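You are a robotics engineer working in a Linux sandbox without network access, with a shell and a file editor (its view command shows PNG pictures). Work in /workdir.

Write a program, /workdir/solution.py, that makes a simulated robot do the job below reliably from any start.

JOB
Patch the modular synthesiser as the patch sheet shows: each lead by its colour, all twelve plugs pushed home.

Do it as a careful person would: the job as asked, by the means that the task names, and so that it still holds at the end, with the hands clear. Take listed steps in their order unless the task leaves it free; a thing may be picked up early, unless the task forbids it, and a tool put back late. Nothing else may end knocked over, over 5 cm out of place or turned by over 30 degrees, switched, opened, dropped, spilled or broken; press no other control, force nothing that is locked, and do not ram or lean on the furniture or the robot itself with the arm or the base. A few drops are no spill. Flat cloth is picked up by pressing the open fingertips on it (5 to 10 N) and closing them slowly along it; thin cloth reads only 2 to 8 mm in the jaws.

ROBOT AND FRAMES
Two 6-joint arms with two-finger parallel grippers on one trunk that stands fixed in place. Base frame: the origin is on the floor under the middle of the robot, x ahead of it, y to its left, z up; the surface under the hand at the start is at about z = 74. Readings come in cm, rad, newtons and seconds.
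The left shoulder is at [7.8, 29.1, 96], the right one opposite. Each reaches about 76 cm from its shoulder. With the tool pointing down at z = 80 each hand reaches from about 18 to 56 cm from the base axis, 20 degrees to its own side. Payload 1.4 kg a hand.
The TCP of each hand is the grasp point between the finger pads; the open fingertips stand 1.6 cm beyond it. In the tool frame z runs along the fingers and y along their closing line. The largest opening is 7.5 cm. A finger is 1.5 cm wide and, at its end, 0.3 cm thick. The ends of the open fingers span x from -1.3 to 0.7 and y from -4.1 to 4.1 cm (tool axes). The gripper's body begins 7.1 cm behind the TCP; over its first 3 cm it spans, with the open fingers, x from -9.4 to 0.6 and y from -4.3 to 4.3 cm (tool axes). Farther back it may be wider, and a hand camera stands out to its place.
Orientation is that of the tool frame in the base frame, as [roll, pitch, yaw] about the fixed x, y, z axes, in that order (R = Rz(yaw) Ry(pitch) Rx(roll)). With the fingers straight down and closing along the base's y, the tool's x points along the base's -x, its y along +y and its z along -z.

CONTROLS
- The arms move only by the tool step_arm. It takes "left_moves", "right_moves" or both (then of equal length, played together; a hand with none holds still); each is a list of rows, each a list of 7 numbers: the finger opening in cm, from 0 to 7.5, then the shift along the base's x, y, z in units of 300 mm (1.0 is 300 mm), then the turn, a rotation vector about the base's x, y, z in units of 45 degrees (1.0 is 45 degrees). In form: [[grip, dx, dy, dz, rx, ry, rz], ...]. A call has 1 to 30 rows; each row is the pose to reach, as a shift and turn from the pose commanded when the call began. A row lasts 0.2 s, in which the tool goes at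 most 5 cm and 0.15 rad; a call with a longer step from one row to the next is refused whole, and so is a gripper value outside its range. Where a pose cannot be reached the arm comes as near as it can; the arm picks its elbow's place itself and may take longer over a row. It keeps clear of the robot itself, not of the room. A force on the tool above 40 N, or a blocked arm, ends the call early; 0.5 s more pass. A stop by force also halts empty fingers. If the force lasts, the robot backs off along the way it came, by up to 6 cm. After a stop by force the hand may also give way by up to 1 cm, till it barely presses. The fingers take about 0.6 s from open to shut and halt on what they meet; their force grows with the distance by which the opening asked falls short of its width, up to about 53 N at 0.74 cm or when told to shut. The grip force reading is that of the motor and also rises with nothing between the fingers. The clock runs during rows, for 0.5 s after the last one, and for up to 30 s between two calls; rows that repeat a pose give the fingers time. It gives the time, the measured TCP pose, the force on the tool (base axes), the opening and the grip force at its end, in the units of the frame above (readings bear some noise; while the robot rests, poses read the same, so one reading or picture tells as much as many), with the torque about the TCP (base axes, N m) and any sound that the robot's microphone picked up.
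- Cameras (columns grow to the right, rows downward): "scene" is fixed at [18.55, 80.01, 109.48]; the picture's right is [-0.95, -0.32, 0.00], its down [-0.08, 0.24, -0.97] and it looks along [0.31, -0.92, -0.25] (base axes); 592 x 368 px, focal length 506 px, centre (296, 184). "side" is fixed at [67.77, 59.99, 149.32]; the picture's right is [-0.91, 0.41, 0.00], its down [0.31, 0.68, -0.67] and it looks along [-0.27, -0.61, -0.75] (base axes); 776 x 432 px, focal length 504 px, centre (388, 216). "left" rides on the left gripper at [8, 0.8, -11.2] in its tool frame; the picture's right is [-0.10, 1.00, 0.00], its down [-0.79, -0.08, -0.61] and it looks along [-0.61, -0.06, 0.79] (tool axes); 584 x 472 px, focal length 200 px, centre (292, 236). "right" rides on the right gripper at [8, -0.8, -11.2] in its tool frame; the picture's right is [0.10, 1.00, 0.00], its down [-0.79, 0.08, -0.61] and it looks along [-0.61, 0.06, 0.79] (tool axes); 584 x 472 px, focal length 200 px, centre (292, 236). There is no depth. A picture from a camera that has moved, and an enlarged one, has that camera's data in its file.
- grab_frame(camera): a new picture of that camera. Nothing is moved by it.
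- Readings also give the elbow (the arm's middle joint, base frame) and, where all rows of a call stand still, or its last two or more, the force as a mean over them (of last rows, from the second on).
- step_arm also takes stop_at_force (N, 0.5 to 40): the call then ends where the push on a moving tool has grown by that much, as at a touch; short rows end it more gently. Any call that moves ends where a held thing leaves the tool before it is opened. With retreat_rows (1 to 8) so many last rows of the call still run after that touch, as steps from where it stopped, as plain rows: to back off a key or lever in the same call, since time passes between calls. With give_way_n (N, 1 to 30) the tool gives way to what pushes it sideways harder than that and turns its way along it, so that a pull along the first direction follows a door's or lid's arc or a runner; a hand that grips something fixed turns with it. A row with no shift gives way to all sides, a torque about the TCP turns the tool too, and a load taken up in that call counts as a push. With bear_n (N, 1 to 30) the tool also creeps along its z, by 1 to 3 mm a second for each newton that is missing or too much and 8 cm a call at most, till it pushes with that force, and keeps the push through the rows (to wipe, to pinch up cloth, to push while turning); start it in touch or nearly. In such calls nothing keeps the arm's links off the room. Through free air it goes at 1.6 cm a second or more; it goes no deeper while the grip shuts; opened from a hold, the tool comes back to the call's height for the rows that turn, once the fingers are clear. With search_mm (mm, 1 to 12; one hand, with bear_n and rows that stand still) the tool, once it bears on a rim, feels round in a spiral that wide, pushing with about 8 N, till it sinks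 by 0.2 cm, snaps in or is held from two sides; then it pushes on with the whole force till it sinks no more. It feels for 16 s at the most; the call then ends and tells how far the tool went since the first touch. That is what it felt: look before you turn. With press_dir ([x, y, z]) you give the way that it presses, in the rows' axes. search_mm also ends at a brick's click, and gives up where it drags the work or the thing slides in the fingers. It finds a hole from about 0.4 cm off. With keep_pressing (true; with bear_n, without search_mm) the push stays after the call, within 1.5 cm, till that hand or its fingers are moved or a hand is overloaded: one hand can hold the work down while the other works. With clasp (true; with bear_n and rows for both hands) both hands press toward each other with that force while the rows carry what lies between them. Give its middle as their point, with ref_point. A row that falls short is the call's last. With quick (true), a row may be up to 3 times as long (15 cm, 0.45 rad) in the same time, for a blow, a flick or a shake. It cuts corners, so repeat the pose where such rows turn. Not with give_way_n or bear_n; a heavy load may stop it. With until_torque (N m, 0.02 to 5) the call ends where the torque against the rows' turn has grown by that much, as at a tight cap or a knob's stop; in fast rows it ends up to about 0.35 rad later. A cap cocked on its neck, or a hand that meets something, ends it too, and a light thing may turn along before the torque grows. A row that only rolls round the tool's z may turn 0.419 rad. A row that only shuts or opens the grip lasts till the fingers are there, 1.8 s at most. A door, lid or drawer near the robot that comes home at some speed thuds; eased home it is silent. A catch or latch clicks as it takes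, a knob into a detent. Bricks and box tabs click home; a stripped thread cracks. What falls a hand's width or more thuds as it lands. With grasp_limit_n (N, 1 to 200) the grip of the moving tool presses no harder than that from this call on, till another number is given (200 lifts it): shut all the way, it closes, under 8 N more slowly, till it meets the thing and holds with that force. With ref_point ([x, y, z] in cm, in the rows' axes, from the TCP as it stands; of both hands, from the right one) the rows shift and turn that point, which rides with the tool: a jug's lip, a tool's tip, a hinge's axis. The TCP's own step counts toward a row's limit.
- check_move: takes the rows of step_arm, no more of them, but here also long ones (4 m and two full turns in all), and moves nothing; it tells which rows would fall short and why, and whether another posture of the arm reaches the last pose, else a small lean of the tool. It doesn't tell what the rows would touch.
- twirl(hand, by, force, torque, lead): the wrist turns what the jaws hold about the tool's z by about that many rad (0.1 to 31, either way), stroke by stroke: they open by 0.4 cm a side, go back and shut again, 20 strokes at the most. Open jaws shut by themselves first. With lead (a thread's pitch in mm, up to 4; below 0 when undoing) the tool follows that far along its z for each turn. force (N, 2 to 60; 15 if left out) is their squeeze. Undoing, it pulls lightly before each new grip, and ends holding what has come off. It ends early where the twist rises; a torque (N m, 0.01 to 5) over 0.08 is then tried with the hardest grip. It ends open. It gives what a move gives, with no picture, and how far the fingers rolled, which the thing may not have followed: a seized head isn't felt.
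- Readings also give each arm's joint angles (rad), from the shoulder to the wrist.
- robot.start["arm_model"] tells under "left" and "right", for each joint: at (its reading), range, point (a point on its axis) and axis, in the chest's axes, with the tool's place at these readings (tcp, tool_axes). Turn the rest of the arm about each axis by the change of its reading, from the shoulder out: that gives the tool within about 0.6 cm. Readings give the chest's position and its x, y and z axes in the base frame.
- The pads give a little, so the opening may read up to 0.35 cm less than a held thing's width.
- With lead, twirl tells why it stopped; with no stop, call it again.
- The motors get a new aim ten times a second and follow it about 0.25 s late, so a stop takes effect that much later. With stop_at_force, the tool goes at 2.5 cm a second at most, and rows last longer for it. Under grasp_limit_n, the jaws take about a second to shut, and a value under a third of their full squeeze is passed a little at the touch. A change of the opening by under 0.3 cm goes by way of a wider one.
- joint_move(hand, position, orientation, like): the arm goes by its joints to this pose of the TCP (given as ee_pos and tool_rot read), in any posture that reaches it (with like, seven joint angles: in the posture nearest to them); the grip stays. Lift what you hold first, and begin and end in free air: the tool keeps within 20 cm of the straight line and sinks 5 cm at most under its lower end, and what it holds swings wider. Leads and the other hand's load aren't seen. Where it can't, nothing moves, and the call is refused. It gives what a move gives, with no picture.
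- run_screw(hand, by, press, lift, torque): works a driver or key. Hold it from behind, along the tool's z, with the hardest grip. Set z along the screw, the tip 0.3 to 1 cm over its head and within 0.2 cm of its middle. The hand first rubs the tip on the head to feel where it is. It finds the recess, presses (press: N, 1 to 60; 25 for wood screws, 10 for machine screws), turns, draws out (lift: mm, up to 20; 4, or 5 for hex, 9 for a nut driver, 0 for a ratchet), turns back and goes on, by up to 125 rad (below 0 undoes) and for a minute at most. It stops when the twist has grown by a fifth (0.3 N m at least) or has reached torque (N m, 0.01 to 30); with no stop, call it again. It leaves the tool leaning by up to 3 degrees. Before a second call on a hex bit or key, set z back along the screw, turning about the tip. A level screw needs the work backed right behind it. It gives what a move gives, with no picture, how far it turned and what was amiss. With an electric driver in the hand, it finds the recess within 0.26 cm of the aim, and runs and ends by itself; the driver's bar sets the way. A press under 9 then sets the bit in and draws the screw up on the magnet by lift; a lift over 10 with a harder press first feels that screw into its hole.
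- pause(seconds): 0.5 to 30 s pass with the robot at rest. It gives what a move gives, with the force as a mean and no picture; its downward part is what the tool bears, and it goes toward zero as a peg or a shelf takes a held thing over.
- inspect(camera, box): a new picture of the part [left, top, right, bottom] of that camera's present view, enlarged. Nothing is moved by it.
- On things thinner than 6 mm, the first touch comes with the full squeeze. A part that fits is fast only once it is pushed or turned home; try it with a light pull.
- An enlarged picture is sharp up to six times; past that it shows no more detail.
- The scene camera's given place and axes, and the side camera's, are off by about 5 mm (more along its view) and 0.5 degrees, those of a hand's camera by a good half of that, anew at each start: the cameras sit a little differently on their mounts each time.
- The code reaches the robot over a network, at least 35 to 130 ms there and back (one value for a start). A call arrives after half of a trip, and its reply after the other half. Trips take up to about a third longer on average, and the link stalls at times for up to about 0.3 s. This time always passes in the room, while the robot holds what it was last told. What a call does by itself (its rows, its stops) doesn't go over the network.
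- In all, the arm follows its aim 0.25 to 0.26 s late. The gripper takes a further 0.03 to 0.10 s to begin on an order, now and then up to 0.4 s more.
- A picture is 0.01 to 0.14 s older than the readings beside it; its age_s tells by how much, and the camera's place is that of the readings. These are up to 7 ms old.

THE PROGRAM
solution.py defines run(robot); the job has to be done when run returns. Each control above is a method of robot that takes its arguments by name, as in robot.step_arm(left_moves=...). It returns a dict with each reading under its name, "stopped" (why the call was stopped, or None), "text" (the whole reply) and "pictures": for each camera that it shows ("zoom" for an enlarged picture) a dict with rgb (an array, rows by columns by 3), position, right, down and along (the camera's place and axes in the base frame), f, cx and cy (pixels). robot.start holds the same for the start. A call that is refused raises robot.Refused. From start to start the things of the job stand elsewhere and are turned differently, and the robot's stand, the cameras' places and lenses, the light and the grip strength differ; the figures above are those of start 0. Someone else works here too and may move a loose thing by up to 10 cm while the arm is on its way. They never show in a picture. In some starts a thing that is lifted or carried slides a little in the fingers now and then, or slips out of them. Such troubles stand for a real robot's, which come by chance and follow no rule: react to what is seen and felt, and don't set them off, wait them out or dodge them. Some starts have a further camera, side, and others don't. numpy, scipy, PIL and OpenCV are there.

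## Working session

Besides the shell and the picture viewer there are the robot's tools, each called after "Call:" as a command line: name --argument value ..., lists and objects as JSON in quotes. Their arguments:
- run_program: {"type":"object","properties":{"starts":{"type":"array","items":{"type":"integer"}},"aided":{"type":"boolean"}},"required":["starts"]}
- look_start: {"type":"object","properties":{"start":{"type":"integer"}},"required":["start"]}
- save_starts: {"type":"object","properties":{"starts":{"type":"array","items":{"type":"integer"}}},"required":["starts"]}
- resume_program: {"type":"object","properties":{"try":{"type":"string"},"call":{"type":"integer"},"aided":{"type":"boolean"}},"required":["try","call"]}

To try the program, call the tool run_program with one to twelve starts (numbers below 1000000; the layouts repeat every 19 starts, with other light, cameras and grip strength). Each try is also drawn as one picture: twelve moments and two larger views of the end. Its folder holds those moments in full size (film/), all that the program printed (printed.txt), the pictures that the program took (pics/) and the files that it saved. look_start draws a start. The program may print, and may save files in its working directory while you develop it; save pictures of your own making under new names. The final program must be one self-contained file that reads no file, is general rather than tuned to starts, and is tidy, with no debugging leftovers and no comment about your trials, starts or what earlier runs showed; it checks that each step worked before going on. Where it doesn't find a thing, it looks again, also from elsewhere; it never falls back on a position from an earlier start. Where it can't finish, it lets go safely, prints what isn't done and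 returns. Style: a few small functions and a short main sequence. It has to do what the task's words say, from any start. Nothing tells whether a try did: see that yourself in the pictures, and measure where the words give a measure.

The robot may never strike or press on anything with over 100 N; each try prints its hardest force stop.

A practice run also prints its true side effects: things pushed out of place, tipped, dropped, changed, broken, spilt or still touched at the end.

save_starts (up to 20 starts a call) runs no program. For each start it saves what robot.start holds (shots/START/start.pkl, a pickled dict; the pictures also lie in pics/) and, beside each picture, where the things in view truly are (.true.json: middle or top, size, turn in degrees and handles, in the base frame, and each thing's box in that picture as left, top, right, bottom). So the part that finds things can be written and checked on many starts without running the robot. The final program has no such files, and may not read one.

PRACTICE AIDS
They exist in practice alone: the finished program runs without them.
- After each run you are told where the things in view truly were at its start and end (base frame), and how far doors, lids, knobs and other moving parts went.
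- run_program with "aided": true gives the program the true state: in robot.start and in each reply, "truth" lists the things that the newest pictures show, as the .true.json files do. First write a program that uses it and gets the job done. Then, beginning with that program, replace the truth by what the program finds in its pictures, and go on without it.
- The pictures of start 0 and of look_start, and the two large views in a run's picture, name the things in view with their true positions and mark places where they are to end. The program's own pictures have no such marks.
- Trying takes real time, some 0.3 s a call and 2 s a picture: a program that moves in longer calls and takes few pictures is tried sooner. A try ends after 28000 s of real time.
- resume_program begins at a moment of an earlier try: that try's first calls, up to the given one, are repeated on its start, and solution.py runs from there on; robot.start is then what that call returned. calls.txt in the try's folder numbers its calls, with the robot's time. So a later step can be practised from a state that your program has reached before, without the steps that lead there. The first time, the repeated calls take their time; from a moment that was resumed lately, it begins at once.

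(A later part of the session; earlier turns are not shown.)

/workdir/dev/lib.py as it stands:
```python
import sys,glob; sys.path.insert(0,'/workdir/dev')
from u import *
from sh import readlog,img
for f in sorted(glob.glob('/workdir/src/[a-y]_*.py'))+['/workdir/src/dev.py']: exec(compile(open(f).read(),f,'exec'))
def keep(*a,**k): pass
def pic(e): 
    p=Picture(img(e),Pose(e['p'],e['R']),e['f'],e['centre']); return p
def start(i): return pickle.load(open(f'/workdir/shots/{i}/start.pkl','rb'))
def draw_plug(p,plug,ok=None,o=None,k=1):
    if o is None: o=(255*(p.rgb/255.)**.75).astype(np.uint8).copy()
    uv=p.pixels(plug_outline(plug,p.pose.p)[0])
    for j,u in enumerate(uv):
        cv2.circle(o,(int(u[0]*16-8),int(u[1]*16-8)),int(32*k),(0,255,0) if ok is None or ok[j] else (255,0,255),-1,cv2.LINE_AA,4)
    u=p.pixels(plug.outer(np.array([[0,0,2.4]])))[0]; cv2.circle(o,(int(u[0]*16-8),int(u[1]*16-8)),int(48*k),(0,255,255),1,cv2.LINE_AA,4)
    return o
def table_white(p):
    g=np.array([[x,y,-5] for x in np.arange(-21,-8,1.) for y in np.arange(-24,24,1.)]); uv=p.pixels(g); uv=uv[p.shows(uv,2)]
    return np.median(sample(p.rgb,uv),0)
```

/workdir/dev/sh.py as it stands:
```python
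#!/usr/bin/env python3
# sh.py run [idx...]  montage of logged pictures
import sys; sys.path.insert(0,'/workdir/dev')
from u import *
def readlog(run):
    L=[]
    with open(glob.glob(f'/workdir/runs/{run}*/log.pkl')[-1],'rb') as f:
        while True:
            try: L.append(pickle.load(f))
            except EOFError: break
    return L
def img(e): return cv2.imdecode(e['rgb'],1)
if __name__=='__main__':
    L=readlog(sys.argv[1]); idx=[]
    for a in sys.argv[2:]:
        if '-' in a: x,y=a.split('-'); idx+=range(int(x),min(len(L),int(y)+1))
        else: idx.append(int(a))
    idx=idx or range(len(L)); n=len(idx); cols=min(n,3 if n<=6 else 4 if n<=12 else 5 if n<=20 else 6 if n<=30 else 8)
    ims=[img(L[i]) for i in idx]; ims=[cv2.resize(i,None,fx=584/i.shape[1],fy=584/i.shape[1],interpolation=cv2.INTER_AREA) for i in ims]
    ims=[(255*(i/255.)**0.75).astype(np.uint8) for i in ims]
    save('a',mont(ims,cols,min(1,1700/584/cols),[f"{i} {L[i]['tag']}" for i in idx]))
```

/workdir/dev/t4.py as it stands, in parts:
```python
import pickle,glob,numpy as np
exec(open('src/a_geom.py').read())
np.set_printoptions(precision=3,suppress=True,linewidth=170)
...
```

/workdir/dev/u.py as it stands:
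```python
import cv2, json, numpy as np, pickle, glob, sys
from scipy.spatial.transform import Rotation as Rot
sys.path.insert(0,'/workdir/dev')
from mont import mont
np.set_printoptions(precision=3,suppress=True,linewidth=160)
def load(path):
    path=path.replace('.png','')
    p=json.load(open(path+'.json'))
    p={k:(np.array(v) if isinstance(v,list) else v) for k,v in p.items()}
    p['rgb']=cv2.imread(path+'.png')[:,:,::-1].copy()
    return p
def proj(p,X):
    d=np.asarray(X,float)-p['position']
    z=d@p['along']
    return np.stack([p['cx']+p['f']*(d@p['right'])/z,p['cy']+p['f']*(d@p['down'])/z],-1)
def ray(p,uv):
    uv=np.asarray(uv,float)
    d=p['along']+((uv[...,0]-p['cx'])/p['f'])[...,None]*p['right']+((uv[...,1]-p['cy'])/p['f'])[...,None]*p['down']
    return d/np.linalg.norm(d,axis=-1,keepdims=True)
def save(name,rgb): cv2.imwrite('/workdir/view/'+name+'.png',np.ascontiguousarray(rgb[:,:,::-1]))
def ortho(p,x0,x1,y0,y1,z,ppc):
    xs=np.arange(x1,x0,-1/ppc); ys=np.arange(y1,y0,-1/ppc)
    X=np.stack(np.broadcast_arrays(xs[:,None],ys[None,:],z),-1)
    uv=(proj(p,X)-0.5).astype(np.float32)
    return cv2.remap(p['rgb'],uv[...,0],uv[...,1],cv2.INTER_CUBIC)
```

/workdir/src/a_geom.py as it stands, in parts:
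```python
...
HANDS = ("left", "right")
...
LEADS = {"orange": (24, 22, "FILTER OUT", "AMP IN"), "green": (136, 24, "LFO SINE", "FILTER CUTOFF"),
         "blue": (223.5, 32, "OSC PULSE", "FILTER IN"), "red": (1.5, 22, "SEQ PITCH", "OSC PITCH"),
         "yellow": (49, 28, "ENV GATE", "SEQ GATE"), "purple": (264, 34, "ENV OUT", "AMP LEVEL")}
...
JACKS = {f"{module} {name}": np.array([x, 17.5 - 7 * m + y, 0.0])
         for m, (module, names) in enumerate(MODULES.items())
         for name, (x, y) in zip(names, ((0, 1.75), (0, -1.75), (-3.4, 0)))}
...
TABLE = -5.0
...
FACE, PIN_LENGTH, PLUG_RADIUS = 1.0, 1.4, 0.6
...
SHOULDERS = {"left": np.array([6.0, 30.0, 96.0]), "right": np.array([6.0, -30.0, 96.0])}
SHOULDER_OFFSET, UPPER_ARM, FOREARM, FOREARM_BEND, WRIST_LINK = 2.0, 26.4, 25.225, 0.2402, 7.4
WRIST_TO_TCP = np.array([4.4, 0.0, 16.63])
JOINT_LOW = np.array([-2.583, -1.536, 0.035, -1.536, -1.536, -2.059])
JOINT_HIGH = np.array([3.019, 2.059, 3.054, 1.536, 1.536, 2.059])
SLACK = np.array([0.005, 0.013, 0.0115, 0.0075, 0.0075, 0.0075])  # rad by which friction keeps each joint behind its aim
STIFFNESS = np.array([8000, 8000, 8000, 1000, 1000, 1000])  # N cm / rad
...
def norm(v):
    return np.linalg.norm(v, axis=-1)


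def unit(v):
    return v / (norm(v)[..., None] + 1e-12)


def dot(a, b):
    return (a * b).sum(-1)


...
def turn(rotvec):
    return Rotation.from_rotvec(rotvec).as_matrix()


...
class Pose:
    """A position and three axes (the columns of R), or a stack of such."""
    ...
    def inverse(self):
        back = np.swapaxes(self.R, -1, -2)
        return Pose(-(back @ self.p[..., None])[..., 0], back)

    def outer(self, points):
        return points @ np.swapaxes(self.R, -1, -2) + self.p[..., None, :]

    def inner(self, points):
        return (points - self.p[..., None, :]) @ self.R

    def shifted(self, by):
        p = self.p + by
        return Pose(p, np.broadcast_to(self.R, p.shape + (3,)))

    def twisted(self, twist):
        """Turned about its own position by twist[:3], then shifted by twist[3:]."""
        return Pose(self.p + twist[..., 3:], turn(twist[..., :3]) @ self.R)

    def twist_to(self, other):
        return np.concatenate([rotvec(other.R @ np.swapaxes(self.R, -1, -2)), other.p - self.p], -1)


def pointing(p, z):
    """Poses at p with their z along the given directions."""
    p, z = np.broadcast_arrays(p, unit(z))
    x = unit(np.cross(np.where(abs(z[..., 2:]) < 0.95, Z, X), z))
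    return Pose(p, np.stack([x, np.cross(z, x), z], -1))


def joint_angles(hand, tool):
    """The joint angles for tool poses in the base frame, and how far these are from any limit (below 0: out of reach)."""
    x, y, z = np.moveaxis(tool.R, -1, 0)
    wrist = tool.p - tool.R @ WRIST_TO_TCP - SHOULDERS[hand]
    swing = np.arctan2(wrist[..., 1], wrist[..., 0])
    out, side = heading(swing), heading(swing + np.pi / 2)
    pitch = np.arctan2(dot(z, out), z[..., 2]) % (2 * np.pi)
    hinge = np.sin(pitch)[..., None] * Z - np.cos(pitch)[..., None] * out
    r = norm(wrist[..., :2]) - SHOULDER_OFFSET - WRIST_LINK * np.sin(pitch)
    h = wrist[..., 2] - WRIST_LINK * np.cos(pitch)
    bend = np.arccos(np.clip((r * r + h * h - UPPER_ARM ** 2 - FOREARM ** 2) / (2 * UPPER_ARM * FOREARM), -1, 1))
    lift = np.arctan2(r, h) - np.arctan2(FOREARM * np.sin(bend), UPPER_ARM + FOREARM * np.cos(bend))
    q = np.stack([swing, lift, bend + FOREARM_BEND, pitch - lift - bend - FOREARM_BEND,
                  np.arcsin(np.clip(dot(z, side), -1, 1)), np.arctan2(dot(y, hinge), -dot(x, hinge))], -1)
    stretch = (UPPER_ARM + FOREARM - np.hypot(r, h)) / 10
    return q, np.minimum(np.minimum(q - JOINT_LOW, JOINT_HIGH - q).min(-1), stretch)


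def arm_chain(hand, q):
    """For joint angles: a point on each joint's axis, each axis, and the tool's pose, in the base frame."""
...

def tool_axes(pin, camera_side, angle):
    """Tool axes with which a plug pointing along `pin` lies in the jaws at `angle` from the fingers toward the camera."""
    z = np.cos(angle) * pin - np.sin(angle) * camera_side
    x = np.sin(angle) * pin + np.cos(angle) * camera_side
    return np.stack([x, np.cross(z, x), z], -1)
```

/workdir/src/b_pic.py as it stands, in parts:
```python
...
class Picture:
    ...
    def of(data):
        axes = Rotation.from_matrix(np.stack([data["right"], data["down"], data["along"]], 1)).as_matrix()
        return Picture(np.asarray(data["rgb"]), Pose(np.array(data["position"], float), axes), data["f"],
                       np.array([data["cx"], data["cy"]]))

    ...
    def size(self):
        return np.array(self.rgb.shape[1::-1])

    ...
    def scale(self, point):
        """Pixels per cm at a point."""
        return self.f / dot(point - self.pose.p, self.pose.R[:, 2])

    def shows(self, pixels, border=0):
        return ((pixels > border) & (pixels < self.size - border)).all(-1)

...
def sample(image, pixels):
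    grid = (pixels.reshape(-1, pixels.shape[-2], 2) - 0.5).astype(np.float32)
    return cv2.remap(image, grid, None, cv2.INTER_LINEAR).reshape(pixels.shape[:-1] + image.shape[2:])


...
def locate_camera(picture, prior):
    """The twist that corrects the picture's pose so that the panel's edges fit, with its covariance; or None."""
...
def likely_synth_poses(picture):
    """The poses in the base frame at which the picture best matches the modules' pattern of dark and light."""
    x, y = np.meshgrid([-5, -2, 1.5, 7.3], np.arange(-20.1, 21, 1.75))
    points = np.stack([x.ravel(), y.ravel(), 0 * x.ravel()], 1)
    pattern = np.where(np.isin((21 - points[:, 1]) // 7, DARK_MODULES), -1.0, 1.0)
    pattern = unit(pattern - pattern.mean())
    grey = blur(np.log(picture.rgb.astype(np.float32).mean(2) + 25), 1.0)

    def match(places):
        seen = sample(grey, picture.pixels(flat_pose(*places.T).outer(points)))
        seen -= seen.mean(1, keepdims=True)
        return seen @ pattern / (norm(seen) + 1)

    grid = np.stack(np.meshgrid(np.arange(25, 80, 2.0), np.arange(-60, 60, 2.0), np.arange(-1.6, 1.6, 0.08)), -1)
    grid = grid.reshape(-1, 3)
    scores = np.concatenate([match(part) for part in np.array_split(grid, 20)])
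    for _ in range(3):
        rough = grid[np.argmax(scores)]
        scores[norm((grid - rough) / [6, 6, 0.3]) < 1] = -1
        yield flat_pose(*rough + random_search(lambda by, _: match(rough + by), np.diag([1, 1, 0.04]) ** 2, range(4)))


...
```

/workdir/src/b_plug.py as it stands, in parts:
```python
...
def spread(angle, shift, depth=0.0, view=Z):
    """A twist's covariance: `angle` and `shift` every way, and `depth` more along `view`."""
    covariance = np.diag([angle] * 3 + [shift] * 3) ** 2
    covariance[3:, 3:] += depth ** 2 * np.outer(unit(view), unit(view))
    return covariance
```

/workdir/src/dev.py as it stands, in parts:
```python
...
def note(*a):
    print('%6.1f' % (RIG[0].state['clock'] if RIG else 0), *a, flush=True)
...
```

View /workdir/view/a.png

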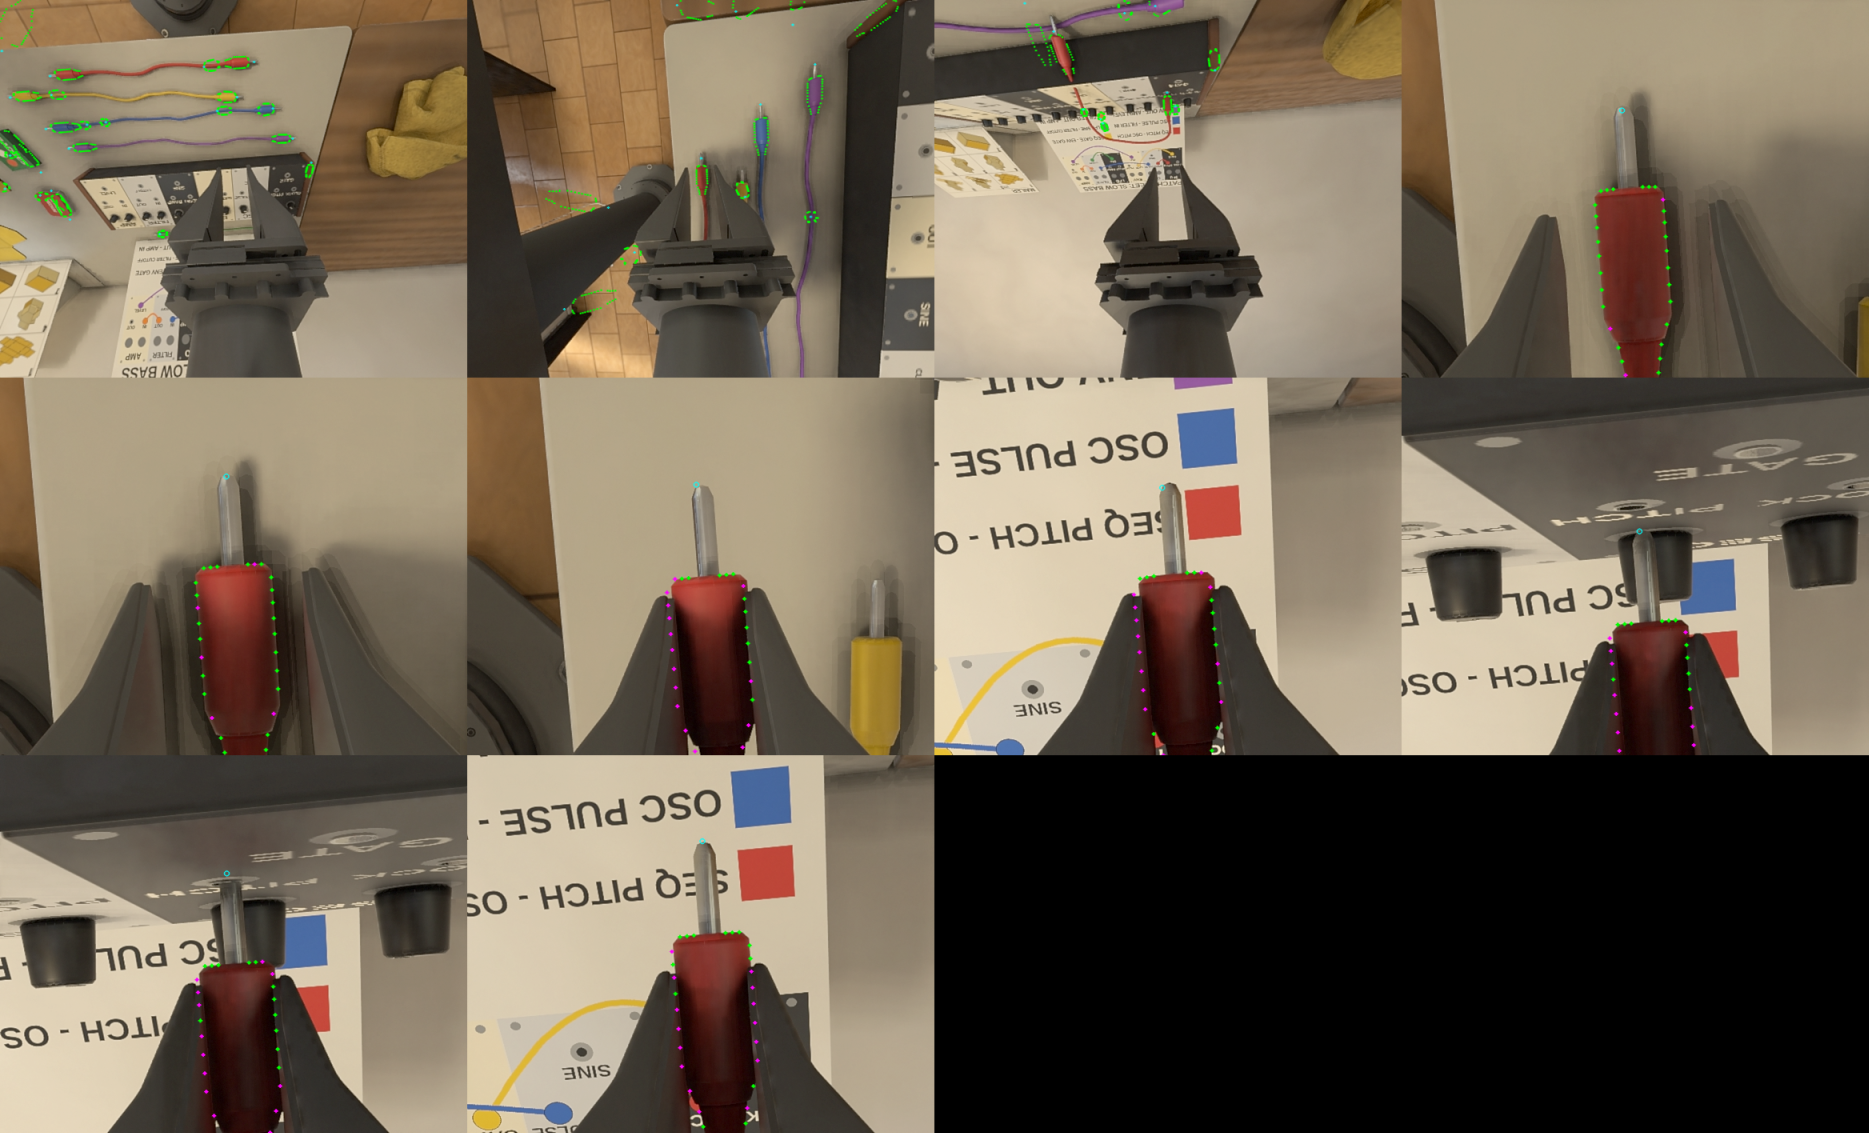

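```bash
cd /workdir; python3 - <<'E'
s=open('src/a_geom.py').read()
s=s.replace('''    """The joint angles for tool poses in the base frame, and how far these are from any limit (below 0: out of reach)."""''','''    """The joint angles for tool poses in the base frame. Where one is out of reach, the arm comes out straight."""''')
s=s.replace('''    q = np.stack([swing, lift, bend + FOREARM_BEND, pitch - lift - bend - FOREARM_BEND,
                  np.arcsin(np.clip(dot(z, side), -1, 1)), np.arctan2(dot(y, hinge), -dot(x, hinge))], -1)
    stretch = (UPPER_ARM + FOREARM - np.hypot(r, h)) / 10
    return q, np.minimum(np.minimum(q - JOINT_LOW, JOINT_HIGH - q).min(-1), stretch)
''','''    return np.stack([swing, lift, bend + FOREARM_BEND, pitch - lift - bend - FOREARM_BEND,
                     np.arcsin(np.clip(dot(z, side), -1, 1)), np.arctan2(dot(y, hinge), -dot(x, hinge))], -1)


def joint_margin(q):
    return np.minimum(q - JOINT_LOW, JOINT_HIGH - q).min(-1)
''')
s=s.replace('''JOINT_LOW = np.array([-2.583, -1.536, 0.035, -1.536, -1.536, -2.059])
JOINT_HIGH = np.array([3.019, 2.059, 3.054, 1.536, 1.536, 2.059])''','''JOINT_LOW = np.array([-2.5, -1.5, 0.5, -1.51, -1.35, -2.03])
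JOINT_HIGH = np.array([2.5, 2.0, 3.02, 1.51, 1.35, 2.03])''')
a=s.index('def tool_axes')
s=s[:a]+'''def box_distance(points, low, high):
    beyond = np.maximum(np.float32(low) - points, points - np.float32(high))
    return norm(np.maximum(beyond, 0)) + np.minimum(beyond.max(-1), 0)


def grid(*axes):
    """Every combination of the values, one a row."""
    return np.stack(np.meshgrid(*axes, indexing="ij"), -1).reshape(-1, len(axes)).astype(float)
'''
open('src/a_geom.py','w').write(s)
s=open('src/b_pic.py').read()
s=s.replace('''    x, y = np.meshgrid([-5, -2, 1.5, 7.3], np.arange(-20.1, 21, 1.75))
    points = np.stack([x.ravel(), y.ravel(), 0 * x.ravel()], 1)
''','''    points = grid([-5, -2, 1.5, 7.3], np.arange(-20.1, 21, 1.75), [0])
''')
s=s.replace('''    grid = np.stack(np.meshgrid(np.arange(25, 80, 2.0), np.arange(-60, 60, 2.0), np.arange(-1.6, 1.6, 0.08)), -1)
    grid = grid.reshape(-1, 3)
    scores = np.concatenate([match(part) for part in np.array_split(grid, 20)])
    for _ in range(3):
        rough = grid[np.argmax(scores)]
        scores[norm((grid - rough) / [6, 6, 0.3]) < 1] = -1
''','''    places = grid(np.arange(25, 80, 2), np.arange(-60, 60, 2), np.arange(-1.6, 1.6, 0.08))
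    scores = np.concatenate([match(part) for part in np.array_split(places, 20)])
    for _ in range(3):
        rough = places[np.argmax(scores)]
        scores[norm((places - rough) / [6, 6, 0.3]) < 1] = -1
''')
s+='''

def table_colour(picture):
    """The colour in which the picture shows the grey table before the synth, or None."""
    pixels = picture.pixels(grid(np.arange(-21, -8), np.arange(-24, 24), [TABLE]))
    pixels = pixels[picture.shows(pixels, 2)]
    if len(pixels) < 150:
        return None
    colours = sample(picture.rgb, pixels)
    return np.median(colours[colours.min(1) >= np.median(colours.min(1))], 0)
'''
open('src/b_pic.py','w').write(s)
E
cat > src/c_arm.py <<'E'


# ---------------------------------------------------------------- the arms

class Trouble(Exception):
    """A step did not work."""


def gravity_torques(points, axes, tool):
    """Roughly what the arm's weight puts on its second to fifth joint, in N m."""
    masses = ((1.4, points[..., 1:3, :].mean(-2), 2), (1.0, points[..., 2:4, :].mean(-2), 3),
              (0.9, points[..., 4, :], 4), (0.7, tool.p - 7 * tool.R[..., 2], 6))
    return np.stack([sum(0.098 * kg * dot(axes[..., j, :], np.cross(Z, centre - points[..., j, :]))
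                         for kg, centre, link in masses if link > j) for j in range(1, 5)], -1)


class Arm:
    """One arm, moved in the synth frame.

    The motors' readings are off by joint offsets, sag and a shift, and the camera sits askew on its mount. A Kalman
    filter learns these errors from each picture of the panel; its last six values take what is left, and fade as the
    arm moves.
    """
    OFFSETS, SAG, SHIFT, MOUNT, REST = slice(0, 6), slice(6, 10), slice(10, 13), slice(13, 19), slice(19, 25)
    PRIOR = np.repeat([0.04, 0.002, 0.01, 1.2, 0.006, 0.25, 0.004, 0.12], [6, 3, 1, 3, 3, 3, 3, 3])

    def __init__(self, rig, hand):
        self.rig, self.hand = rig, hand
        self.lens = Picture.of(rig.robot.start["pictures"][hand])
        self.mount = self.reading().inverse() @ self.lens.pose
        self.errors, self.doubt = np.zeros(len(self.PRIOR)), np.diag(self.PRIOR ** 2)
        self.opening, self.aim, self.looks = 7.5, self.joints(), 0

    def reading(self):
        return Pose(np.array(self.rig.state[f"{self.hand}_ee_pos"]),
                    Rotation.from_euler("xyz", self.rig.state[f"{self.hand}_tool_rot"]).as_matrix())

    def joints(self):
        return joint_angles(self.hand, self.reading())

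    def width(self):
        return self.rig.state[f"{self.hand}_gripper_width"]

    def joint_errors(self, q):
        sag = self.errors[self.SAG] * gravity_torques(*arm_chain(self.hand, q))
        return self.errors[self.OFFSETS] + sag @ np.eye(6)[1:5]

    def tool_error(self):
        return self.errors[self.REST] + np.r_[0, 0, 0, self.errors[self.SHIFT]]

    def pose(self, q=None):
        """The tool's true pose at these joint readings (by default the present ones)."""
        q = self.joints() if q is None else q
        return self.rig.synth.inverse() @ arm_chain(self.hand, q + self.joint_errors(q))[2].twisted(self.tool_error())

    def joints_for(self, tool):
        """What the joints read when the tool truly is at these poses."""
        q = joint_angles(self.hand, (self.rig.synth @ tool).twisted(-self.tool_error()))
        return q - self.joint_errors(q - self.errors[self.OFFSETS])

    def camera(self, tool=None):
        return (tool or self.pose()) @ self.mount.twisted(self.errors[self.MOUNT])

    def error_slopes(self):
        """How each error twists the camera."""
        q = self.joints()
        points, axes, tool = arm_chain(self.hand, q + self.joint_errors(q))
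        lens = (tool @ self.mount).p
        joints = np.hstack([axes, np.cross(axes, lens - points)]).T
        rest = np.eye(6)
        rest[3:, :3] = np.cross(np.eye(3), lens - tool.p).T
        slopes = [joints, joints[:, 1:5] * gravity_torques(points, axes, tool), np.eye(6)[:, 3:],
                  np.kron(np.eye(2), tool.R), rest]
        return np.kron(np.eye(2), self.rig.synth.R.T) @ np.hstack(slopes)

    def zoom(self, at=None, radius=None):
        return self.rig.photograph(self.hand, replace(self.lens, pose=self.camera()), at, radius)

    def look(self):
        """A picture, corrected by the panel in it; the arm's errors are learnt from that."""
        picture, slopes = self.zoom(), self.error_slopes()
        expected = slopes @ self.doubt @ slopes.T
        found = picture.pose.p[2] > 2.5 and locate_camera(picture, expected + spread(0.002, 0.05))
        if found:
            gain = self.doubt @ slopes.T @ np.linalg.inv(expected + 4 * found[1] + 1e-8 * np.eye(6))
            self.errors += gain @ found[0]
            self.doubt -= gain @ slopes @ self.doubt
            self.doubt = (self.doubt + self.doubt.T) / 2
            self.looks += 1
            picture.pose = self.camera()
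        if found and picture.pose.p[2] > 15 and table_colour(picture) is not None:
            picture.white = self.lens.white = table_colour(picture)
        keep(self.hand, picture, self, 'located' if found else 'UNLOCATED')  # DEV
        return picture

    def play(self, rows, opening=None, **options):
        """Play rows of joint angles; tells why the call was stopped, if it was."""
        self.opening = self.opening if opening is None else opening
        twists = arm_chain(self.hand, self.aim)[2].twist_to(arm_chain(self.hand, np.array(rows))[2])
        moves = np.column_stack([np.full(len(rows), self.opening), twists[:, 3:] / 30, twists[:, :3] / (np.pi / 4)])
        before = self.reading()
        self.rig.state = self.rig.robot.step_arm(**{f"{self.hand}_moves": moves.tolist()}, **options)
        stopped = self.rig.state["stopped"]
        self.aim = self.joints() if stopped else rows[-1]
        moved = before.twist_to(self.reading())
        fade = np.ones(len(self.PRIOR))
        fade[self.REST] = np.exp(-norm(moved[:3]) / 0.8 - norm(moved[3:]) / 20 - 0.01)
        self.errors *= fade
        self.doubt = self.doubt * np.outer(fade, fade) + np.diag((1 - fade ** 2) * self.PRIOR ** 2)
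        played(self, len(rows))  # DEV
        return stopped

    def steer(self, aims, speed=4.0, **options):
        """Lead the aim through these joint angles, by `speed` cm a row at most."""
        aims = np.vstack([self.aim, aims])
        fine = np.vstack([np.linspace(a, b, 10, endpoint=False) for a, b in zip(aims, aims[1:])] + [aims[-1]])
        tools = arm_chain(self.hand, fine)[2]
        steps = tools[:-1].twist_to(tools[1:])
        times = np.r_[0, np.cumsum(np.maximum(norm(steps[:, :3]) / 0.135, norm(steps[:, 3:]) / speed) + 1e-6)]
        ticks = np.linspace(0, times[-1], int(np.ceil(times[-1])) + 1)[1:]
        rows = np.column_stack([np.interp(ticks, times, angles) for angles in fine.T])
        for part in np.array_split(rows, (len(rows) + 19) // 20):
            stopped = self.play(part, **options)
            if stopped:
                return stopped
        return None

    def follow(self, path, speed=4.0, **options):
        """Go through joint angles, aiming ahead of each joint by what its friction holds it back."""
        path = np.vstack([self.joints(), path])
        ahead = [np.clip(self.aim - path[0], -SLACK, SLACK)]
        for move in np.diff(path, axis=0):
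            ahead.append(np.where(abs(move) > 0.0015, SLACK * np.sign(move), ahead[-1]))
        stopped = self.steer((path + ahead)[1:], speed, **options)
        if stopped:
            raise Trouble(f"the {self.hand} arm was stopped on its way")

    def move(self, *goals, speed=2.0, **options):
        """Go straight from pose to pose."""
        path = []
        for start, goal in zip((self.pose(),) + goals, goals):
            twist = start.twist_to(goal)
            shares = np.linspace(0, 1, 2 + int(norm(twist[3:]) / 2.5 + norm(twist[:3]) / 0.2))[1:]
            path.extend(self.joints_for(start.twisted(np.outer(shares, twist))))
        self.follow(np.clip(path, JOINT_LOW, JOINT_HIGH), speed, **options)

    def settle(self, goal, tolerance=0.1, tries=3):
        """Go to a nearby pose and correct until the fingertips rest within `tolerance` of their place."""
        for _ in range(tries):
            if norm(self.pose().outer(FINGERTIP[None]) - goal.outer(FINGERTIP[None]))[0] > tolerance:
                self.move(goal, speed=1.5)
        note('settle', self.pose().twist_to(goal)[3:], np.degrees(self.pose().twist_to(goal)[:3]))  # DEV

    def pushing_aim(self, tool, force):
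        """The aim with which the soft joints hold the tool at a pose while it pushes down with `force`."""
        q = self.joints_for(tool)
        points, axes, at = arm_chain(self.hand, q)
        return q - force * np.cross(axes, at.outer(FINGERTIP[None]) - points)[..., 2] / STIFFNESS

    def set_opening(self, opening):
        self.play([self.aim], opening)
        return self.width()


class Rig:
    """The robot, its last readings, and what is known of the synth."""

    def __init__(self, robot):
        self.robot, self.state = robot, robot.start
        self.synth = None  # its pose in the base frame
        self.scene = None  # the scene camera's view in the synth frame
        self.seated = {}  # jack: the colour of the plug in it
        self.arms = [Arm(self, hand) for hand in HANDS]
        self.busy = None  # the arm that is over the table
        self.random = np.random.default_rng(0)

    def photograph(self, camera, view, at=None, radius=None):
        """A picture from a camera whose whole `view` is known, enlarged to show `radius` around the point `at`."""
        if at is None:
            data = self.robot.grab_frame(camera=camera)["pictures"][camera]
        else:
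            half = view.size * np.clip(radius * view.scale(at) / view.size.min(), 1 / 12, 1 / 2)
            middle = np.clip(view.pixels(at[None])[0], half, view.size - half)
            box = [int(round(edge)) for edge in (*(middle - half), *(middle + half))]
            data = self.robot.inspect(camera=camera, box=box)["pictures"]["zoom"]
        return replace(Picture.of(data), pose=view.pose, white=view.white)
E
python3 - <<'E'
s=open('/workdir/src/a_geom.py').read()
s=s.replace('''WRIST_TO_TCP = np.array([4.4, 0.0, 16.63])
''','''WRIST_TO_TCP = np.array([4.4, 0.0, 16.63])
FINGERTIP = np.array([0.125, 0.0, 1.6])
''')
open('/workdir/src/a_geom.py','w').write(s)
E
cat > src/d_plan.py <<'E'


# ---------------------------------------------------------------- planning

OPEN = 2.2  # the jaws' opening around a plug
ARCH = 11.0  # how high a plugged lead stands over the panel


def gripper_spheres(hand, opening):
    """Spheres (x, y, z, radius) that outline the gripper in the tool frame; the first eight are its fingertips.

    An open fingertip has a radius below zero, as it may rest on what a plug lies on.
    """
    spheres = [(x, side * (gap / 2 + 0.3), 1.6, radius) for gap, radius in ((1.1, 0), (opening, -0.25))
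               for x in (-0.45, 0.7) for side in (1, -1)]
    for z, back, thickness, radius in ((0.3, -1.7, 0.45, -0.1), (-1, -3, 0.65, 0.2), (-3.1, -5, 1.3, 0.4), (-4.8, -9.5, 2, 0.4)):
        spheres += [(x, side * (opening / 2 + thickness), z, radius)
                    for x in np.linspace(back, 0.7, 2 + int(-back / 1.7)) for side in (1, -1)]
    spheres += [(*point, 0.5) for point in grid(np.linspace(-9.5, 0.6, 5), np.linspace(-4.3, 4.3, 4), [-6.5])]
    spheres += [(*point, 0.5) for point in grid([-9.5, -4.4, 0.6], [-4.3, 4.3], [-9.5])]
    spheres += [(-4.4, 0, -12, 3.5), (-4.4, 0, -17, 6.5)]
    side = 0.8 if hand == "left" else -0.8
    return np.float32(spheres + [(1.5, side, -11.2, 1), (4.5, side, -11.2, 1), (8, side, -11.2, 1.9)])


def room_distance(rig, points, stand=18.0, spare=None):
    """How far points are from the table, the synth and its plugs (but the one in `spare`), and the things around."""
    points = np.float32(points)
    boxes = [((-5.8, -22.3, -9), (8.2, 22.3, 0.1)), ((3.1, -20.5, -9), (5.1, 20.5, 1.7)), ((-14, -36, -9), (11, -27, -2.5))]
    boxes += [(JACKS[jack] - 0.65, JACKS[jack] + [0.65, 0.65, 4.0]) for jack in rig.seated if jack != spare]
    in_base = np.float32(rig.synth.outer(points.reshape(-1, 3))).reshape(points.shape)
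    in_base[..., 1] = abs(in_base[..., 1])
    return np.min([points[..., 2] - TABLE, 0.94 * (stand - points[..., 0]) + 0.34 * (points[..., 2] - TABLE),
                   box_distance(in_base, (-20, -1, 76), (17.5, 45.5, 86)), box_distance(in_base, (-2, 23, 76), (14, 37, 125)),
                   *(box_distance(points, *box) for box in boxes)], 0)


def clearances(arm, tools, opening=OPEN, **room):
    """How far each sphere of the gripper is from the room, at each pose."""
    spheres = gripper_spheres(arm.hand, opening)
    return room_distance(arm.rig, tools.outer(spheres[:, :3]), **room) - spheres[:, 3]


def brushing(arm, tools):
    """How deep the gripper is among the plugged leads' arches, at each pose."""
    spheres = gripper_spheres(arm.hand, OPEN)[::-3]
    points, depth = np.float32(tools.outer(spheres[:, :3])), np.zeros(tools.p.shape[:-1])
    for colour in set(arm.rig.seated.values()):
        ends = np.array([JACKS[jack] for jack, held in arm.rig.seated.items() if held == colour])
        if len(ends) == 2:
            inside = spheres[:, 3] - box_distance(points, ends.min(0) - [2, 2, 0], ends.max(0) + [2, 2, ARCH])
            depth += np.clip(inside, 0, 2).mean(-1)
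    return depth


def plan_way(arm, goal, tether=None, stand=18.0):
    """Joint angles that lead to a tool pose, clear of the room; a tether (place, length) keeps the fingertips near."""
    start, end = arm.joints(), arm.joints_for(goal)
    offsets = np.vstack([grid([0, -5], [0], [0, 3, 7, 12, 18]), [-10, 0, 3]])
    first, last = (np.clip(arm.joints_for(pose.shifted(offsets)), JOINT_LOW, JOINT_HIGH) for pose in (arm.pose(), goal))
    ways = np.array([[start, a, b, end] for a in first for b in last])
    along = np.concatenate([np.linspace(ways[:, k], ways[:, k + 1], count, axis=1) for k, count in enumerate((4, 12, 4))], 1)
    tools = arm.pose(along.reshape(-1, 6))
    tools = Pose(tools.p.reshape(len(ways), -1, 3), tools.R.reshape(len(ways), -1, 3, 3))
    costs = norm(np.diff(tools.p, axis=1)).sum(1) / 25 + 1.5 * brushing(arm, tools).sum(1)
    if tether:
        costs += 2 * np.maximum(norm(tools.p - tether[0]).max(1) - tether[1], 0)
    best = np.inf, None
    for k in np.argsort(costs):
        if costs[k] < best[0]:
            room = clearances(arm, tools[k], arm.opening, stand=stand).min(1)
            wanted = np.minimum(np.minimum(room[0] + 0.4 * norm(tools.p[k] - tools.p[k, 0]), 3.5),
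                                room[-1] + 0.4 * norm(tools.p[k] - tools.p[k, -1]))
            best = min(best, (costs[k] + 3 * np.maximum(wanted - room, 0).max(), k))
    note('way', 'cost %.1f (%.1f)' % (best[0], costs[best[1]]), offsets[best[1] // len(offsets)], offsets[best[1] % len(offsets)])  # DEV
    return ways[best[1], 1:]


def plan_view(arm, targets, eye):
    """A tool pose from which the camera, about at `eye`, sees most of the targets past the gripper; and its merit."""
    rng, count = arm.rig.random, 5000
    q = rng.uniform(JOINT_LOW, JOINT_HIGH, (count, 6))
    toward = arm.rig.synth.outer(eye[None])[0] - SHOULDERS[arm.hand]
    q[:, :5] = q[:, :5] * [0, 0, 0, 0.65, 0.6] + [np.arctan2(toward[1], toward[0]), 0.5, 1.5, 0.5, 0]
    R = arm.rig.synth.R.T @ arm_chain(arm.hand, q)[2].R
    eyes = eye + rng.normal(0, [3, 5, 3], (count, 3))
    tools = Pose(eyes - R @ arm.mount.p, R)
    q = arm.joints_for(tools)
    tools, q, eyes = (values[joint_margin(q) > 0.05] for values in (tools, q, eyes))
    if not len(q):
        return None, -np.inf
    blind = np.zeros(arm.lens.size[::-1], np.float32)
    outline = arm.lens.pixels(gripper_spheres(arm.hand, OPEN + 1)[:-5, :3], arm.mount)
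    outline = np.vstack([outline, outline + [0, 400]])
    cv2.fillConvexPoly(blind, cv2.convexHull(np.int32(outline)), 1)

    def seen(points):
        pixels = arm.lens.pixels(points, arm.camera(tools))
        sight = points + np.array([0.05, 0.1, 0.2])[:, None, None, None] * (eyes[:, None] - points)
        unhidden = (box_distance(sight, (-5.8, -22.3, -9), (8.2, 22.3, -0.1)) > 0).all(0)
        return (arm.lens.shows(pixels, 25) & (sample(blind, pixels) == 0) & unhidden).mean(1)

    merit = (10 * seen(targets) + 4 * np.minimum(seen(np.array(list(JACKS.values()))), 0.5)
             - norm(eyes - eye) / 8 - 0.4 * abs(q - arm.joints()).max(1))
    best = np.argsort(-merit)[:60]
    merit = merit[best] + np.minimum(clearances(arm, tools[best]).min(1) - 6, 0) - 5 * brushing(arm, tools[best])
    return tools[best[np.argmax(merit)]], merit.max()


@dataclass
class Grip:
    """A way to take a plug: where it lies in the jaws, the tool's pose, and the way back from it."""
    arm: Arm
    plug: Pose
    held: Pose
    tool: Pose
    back: np.ndarray
    opening: float
    merit: float


def held_plug(angle, depth):
    """A plug in the tool frame, at `angle` from the fingers toward the camera, their tips `depth` past its axis."""
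    pin = np.stack([np.sin(angle), 0 * angle, np.cos(angle)], -1)
    side = np.cross(Y, pin)
    sunk = np.sign(angle) * (depth - 0.575 * abs(np.cos(angle)))
    return Pose(FINGERTIP + 0.15 * pin + sunk[..., None] * side, np.stack([side, Y + 0 * pin, pin], -1))


def spun(plug, rolls):
    return plug @ Pose(np.zeros((len(rolls), 3)), turn(np.outer(rolls, Z)))


def stand_behind(plug):
    return max(18.0, plug.p[0] + 2.5)


def best_grip(arm, plug, angles, skews=(0,), bonus=None, spare=None):
    """The best grip on a plug at one of these angles (each with its bonus), or None if the arm has none."""
    options = grid(np.radians(np.arange(0, 360, 6)), range(len(angles)), np.radians(skews), [0.75, 0.55, 0.4, 0.25, 0.1])
    roll, index, skew, depth = options.T
    angle = np.array(angles)[index.astype(int)]
    held = held_plug(angle, depth)
    lying = spun(plug, roll) @ Pose(0 * held.p, turn(np.outer(skew, X)))
    tools, back = lying @ held.inverse(), lying.R[..., 0] * np.sign(angle)[:, None]
    rise = plug.p + 5 * back
    usable = np.flatnonzero((room_distance(arm.rig, rise, spare=spare, stand=stand_behind(plug)) > 2.5)
                            & (joint_margin(joint_angles(arm.hand, arm.rig.synth @ tools)) > -0.1))
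    q = arm.joints_for(tools[usable])
    margin = np.minimum(joint_margin(q), joint_margin(arm.joints_for(tools[usable].shifted(3 * back[usable]))) + 0.05)
    merit = (4 * np.minimum(margin, 0.2) + 3 * np.minimum(depth[usable], 0.6) + 0.5 * depth[usable] - abs(skew[usable])
             - 0.1 * abs(q - arm.joints()).max(1) + (0 if bonus is None else bonus[index[usable].astype(int)]))
    ranked = [k for k in np.argsort(-merit) if margin[k] > 0.02 and np.isfinite(merit[k])]
    opening = OPEN + 2.5 * abs(skew)
    best = None
    for first in range(0, len(ranked), 200):
        some = np.array(ranked[first:first + 200])
        if best and merit[some[0]] < best.merit:
            break
        room = clearances(arm, tools[usable[some]], opening[usable[some]].mean(), spare=spare, stand=stand_behind(plug))
        total = merit[some] + np.minimum(room[:, 14:].min(1) - 1, 0) - 2 * brushing(arm, tools[usable[some]])
        total[room.min(1) < -0.02] = -np.inf
        if total.max() > (best.merit if best else -np.inf):
            k = usable[some[np.argmax(total)]]
            best = Grip(arm, plug, held[k], tools[k], back[k], opening[k], total.max())
    return best


def seats(jack):
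    """A plug's poses when it is home in a jack, turned every way about its pin."""
    return spun(pointing(JACKS[jack] + FACE * Z, -Z), np.radians(np.arange(0, 360, 8)))


def best_seat(arm, held, jack):
    """The best of a held plug's poses in a jack, and its merit."""
    plugs = seats(jack)
    tools = plugs @ held.inverse()
    margin = np.min([joint_margin(arm.joints_for(tools.shifted(by))) for by in (0 * Z, 6 * Z, -4 * unit(tools.R[..., 2] * [1, 1, 0]))]
                    + [joint_margin(arm.pushing_aim(tools, 18)) + 0.1], 0)
    room = clearances(arm, tools, spare=jack)[:, 14:].min(1)
    merit = (4 * np.minimum(margin, 0.2) + np.minimum(room - 0.8, 0) - 2 * brushing(arm, tools)
             + 0.8 * unit(tools.R[..., 2] * [1, 1, 0])[:, 0])
    merit[(margin < 0.02) | (room < 0)] = -np.inf
    return plugs[np.argmax(merit)], merit.max()


INSERTING_ANGLES = np.radians([25, 32, 39, 46, 52, 56, 60, 63, 66, 69, 72, 75])


def inserting_grip(arm, plug, jack, spare=None):
    """The best grip with which the arm can both take a plug and push it into the jack, or None."""
    bonus = np.array([best_seat(arm, held_plug(angle, 0.55), jack)[1] for angle in INSERTING_ANGLES])
    bonus -= 3 * (INSERTING_ANGLES - np.radians(48)) ** 2
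    return best_grip(arm, plug, INSERTING_ANGLES, bonus=bonus, spare=spare) if np.isfinite(bonus).any() else None


def carrying_grip(arm, plug):
    angles = np.radians([sign * angle for angle in range(30, 131, 10) for sign in (1, -1)])
    return best_grip(arm, plug, angles, (-36, -18, 0, 18, 36))
E
cat > dev/t10.py <<'E'
exec(open('/workdir/dev/lib.py').read())
import time
S=pickle.load(open('dev/synths.pkl','rb'))
class Rb: pass
def mkrig(i):
    r=Rb(); r.start=start(i); rig=Rig(r); rig.synth=Pose(S[i][0],S[i][1])
    for a in rig.arms: a.errors[3]=.05
    return rig
def plugs(i,rig):
    st=rig.robot.start; T={}
    for cam in st['pictures']:
        for t in json.load(open(f'shots/{i}/pics/000_{cam}.true.json'))['things']:
            if 'plug' in t['name']: T[(t['name'][:-5],tuple(t['centre']))]=t['yaw']
    out={}
    for (n,c),yaw in T.items(): out.setdefault(n,[]).append(rig.synth.inner(np.array([c]))[0])
    if 'orange' not in out or len(out['orange'])<2: out['orange']=[np.array([12,12,-4.4]),np.array([12,-14,-4.4])]
    return {n:[pointing(a,a-b) for a,b in (v,v[::-1])] for n,v in out.items() if len(v)==2}
def desc(g):
    if not g: return '-'
    d=(g.held.p-FINGERTIP)@g.held.R[:,0]
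    return '%s phi%d roll%d e%.2f m%.1f'%(g.arm.hand[0],round(np.degrees(np.arctan2(g.held.R[0,2],g.held.R[2,2]))),round(np.degrees(np.arccos(g.back[2]))),abs(d+np.sign(g.held.R[0,2])*.575*abs(g.held.R[2,2])),g.merit)
if __name__=='__main__':
  for i in range(19):
    rig=mkrig(i); line=[]; t=time.time()
    for c,P in plugs(i,rig).items():
        G=[inserting_grip(a,p,j) for a in rig.arms for p in P for j in LEADS[c][2:]]
        g=max([g for g in G if g],key=lambda g:g.merit,default=None)
        s=c[0]+':'+desc(g)
        if not g:
            G=[carrying_grip(a,p) for a in rig.arms for p in P]; g=max([g for g in G if g],key=lambda g:g.merit,default=None); s+='CARRY '+desc(g)
        line.append(s)
    print(i,' | '.join(sorted(line)),round(time.time()-t,1))
E
python3 dev/t10.py
```

```text
0 b:r phi63 roll0 e0.55 m4.0 | g:-CARRY l phi130 roll12 e0.40 m0.6 | o:-CARRY - | p:r phi69 roll24 e0.25 m2.6 | r:l phi63 roll0 e0.55 m4.0 | y:r phi63 roll0 e0.55 m4.0 5.3
1 b:l phi63 roll0 e0.55 m4.0 | g:-CARRY l phi130 roll12 e0.40 m1.4 | o:-CARRY - | p:r phi63 roll0 e0.55 m4.0 | r:l phi63 roll0 e0.55 m4.0 | y:l phi63 roll0 e0.55 m4.0 4.4
2 b:l phi63 roll0 e0.55 m4.0 | g:l phi72 roll12 e0.40 m3.0 | o:-CARRY l phi90 roll0 e0.55 m2.4 | p:l phi63 roll0 e0.55 m4.0 | r:l phi63 roll0 e0.55 m4.0 | y:l phi63 roll0 e0.55 m4.0 4.7
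3 b:r phi63 roll0 e0.55 m4.0 | g:r phi66 roll30 e0.10 m1.0 | o:-CARRY - | p:r phi72 roll12 e0.40 m2.6 | r:r phi63 roll0 e0.55 m4.0 | y:r phi63 roll0 e0.55 m4.0 5.0
4 b:r phi63 roll0 e0.55 m4.0 | g:-CARRY l phi130 roll18 e0.25 m1.5 | o:-CARRY - | p:l phi63 roll0 e0.55 m4.0 | r:l phi63 roll0 e0.55 m4.0 | y:r phi63 roll0 e0.55 m4.0 5.5
5 b:r phi63 roll0 e0.55 m4.0 | o:-CARRY - | p:r phi72 roll24 e0.25 m2.5 | r:r phi63 roll0 e0.55 m4.0 | y:r phi63 roll0 e0.55 m4.0 4.2
6 b:r phi63 roll0 e0.55 m4.0 | g:-CARRY r phi120 roll24 e0.10 m0.1 | o:-CARRY - | p:l phi66 roll12 e0.40 m3.3 | r:r phi63 roll0 e0.55 m4.0 | y:r phi63 roll0 e0.55 m4.0 5.4
7 b:l phi63 roll0 e0.55 m4.0 | g:l phi69 roll24 e0.25 m2.6 | o:l phi72 roll6 e0.25 m1.0 | p:l phi72 roll12 e0.40 m2.8 | r:l phi63 roll0 e0.55 m4.0 | y:l phi63 roll6 e0.40 m3.5 4.2
8 b:l phi63 roll0 e0.55 m4.0 | g:-CARRY r phi130 roll18 e0.25 m1.0 | o:-CARRY - | p:l phi69 roll24 e0.25 m2.6 | r:r phi63 roll0 e0.55 m4.0 | y:l phi63 roll0 e0.55 m4.0 5.1
9 b:l phi63 roll0 e0.55 m4.0 | g:-CARRY r phi120 roll18 e0.25 m0.7 | o:-CARRY - | p:r phi63 roll0 e0.55 m4.0 | r:r phi63 roll0 e0.55 m4.0 | y:l phi63 roll0 e0.55 m4.0 4.1
10 b:r phi63 roll0 e0.55 m4.0 | g:-CARRY - | o:-CARRY - | p:l phi63 roll0 e0.55 m3.6 | r:l phi63 roll0 e0.55 m4.0 | y:r phi63 roll0 e0.55 m4.0 3.6
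11 b:r phi63 roll0 e0.55 m4.0 | g:-CARRY r phi130 roll18 e0.25 m0.6 | o:-CARRY - | p:r phi63 roll0 e0.55 m4.0 | r:r phi63 roll0 e0.55 m4.0 | y:r phi63 roll0 e0.55 m4.0 3.5
12 b:l phi63 roll0 e0.55 m4.0 | g:-CARRY l phi130 roll18 e0.25 m0.9 | o:-CARRY - | p:l phi69 roll24 e0.25 m2.6 | r:r phi63 roll0 e0.55 m4.0 | y:l phi63 roll0 e0.55 m4.0 3.6
13 b:l phi63 roll0 e0.55 m4.0 | g:l phi66 roll12 e0.40 m3.3 | o:-CARRY l phi100 roll0 e0.55 m2.5 | p:l phi69 roll24 e0.25 m2.6 | r:l phi63 roll0 e0.55 m4.0 | y:l phi63 roll0 e0.55 m4.0 3.6
14 b:l phi63 roll0 e0.55 m4.0 | g:-CARRY l phi130 roll18 e0.25 m0.5 | o:-CARRY - | p:l phi63 roll0 e0.55 m4.0 | r:r phi63 roll0 e0.55 m4.0 | y:r phi63 roll0 e0.55 m4.0 4.9
15 b:l phi63 roll0 e0.55 m4.0 | g:-CARRY l phi130 roll18 e0.25 m0.3 | o:-CARRY - | p:r phi63 roll0 e0.55 m4.0 | r:r phi63 roll0 e0.55 m4.0 | y:r phi63 roll0 e0.55 m4.0 4.8
16 b:l phi63 roll0 e0.55 m4.0 | g:l phi72 roll12 e0.40 m2.9 | o:-CARRY l phi100 roll0 e0.55 m2.4 | p:l phi66 roll12 e0.40 m3.4 | r:l phi63 roll0 e0.55 m4.0 | y:l phi63 roll0 e0.55 m4.0 4.5
17 b:r phi63 roll0 e0.55 m4.0 | g:-CARRY r phi130 roll12 e0.40 m0.8 | o:-CARRY - | p:l phi72 roll12 e0.40 m2.7 | r:r phi63 roll0 e0.55 m4.0 | y:r phi63 roll0 e0.55 m4.0 5.0
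18 b:r phi63 roll0 e0.55 m4.0 | g:-CARRY l phi130 roll0 e0.55 m1.9 | o:-CARRY - | p:r phi63 roll0 e0.55 m3.7 | r:l phi63 roll0 e0.55 m4.0 | y:l phi63 roll0 e0.55 m4.0 5.8
```

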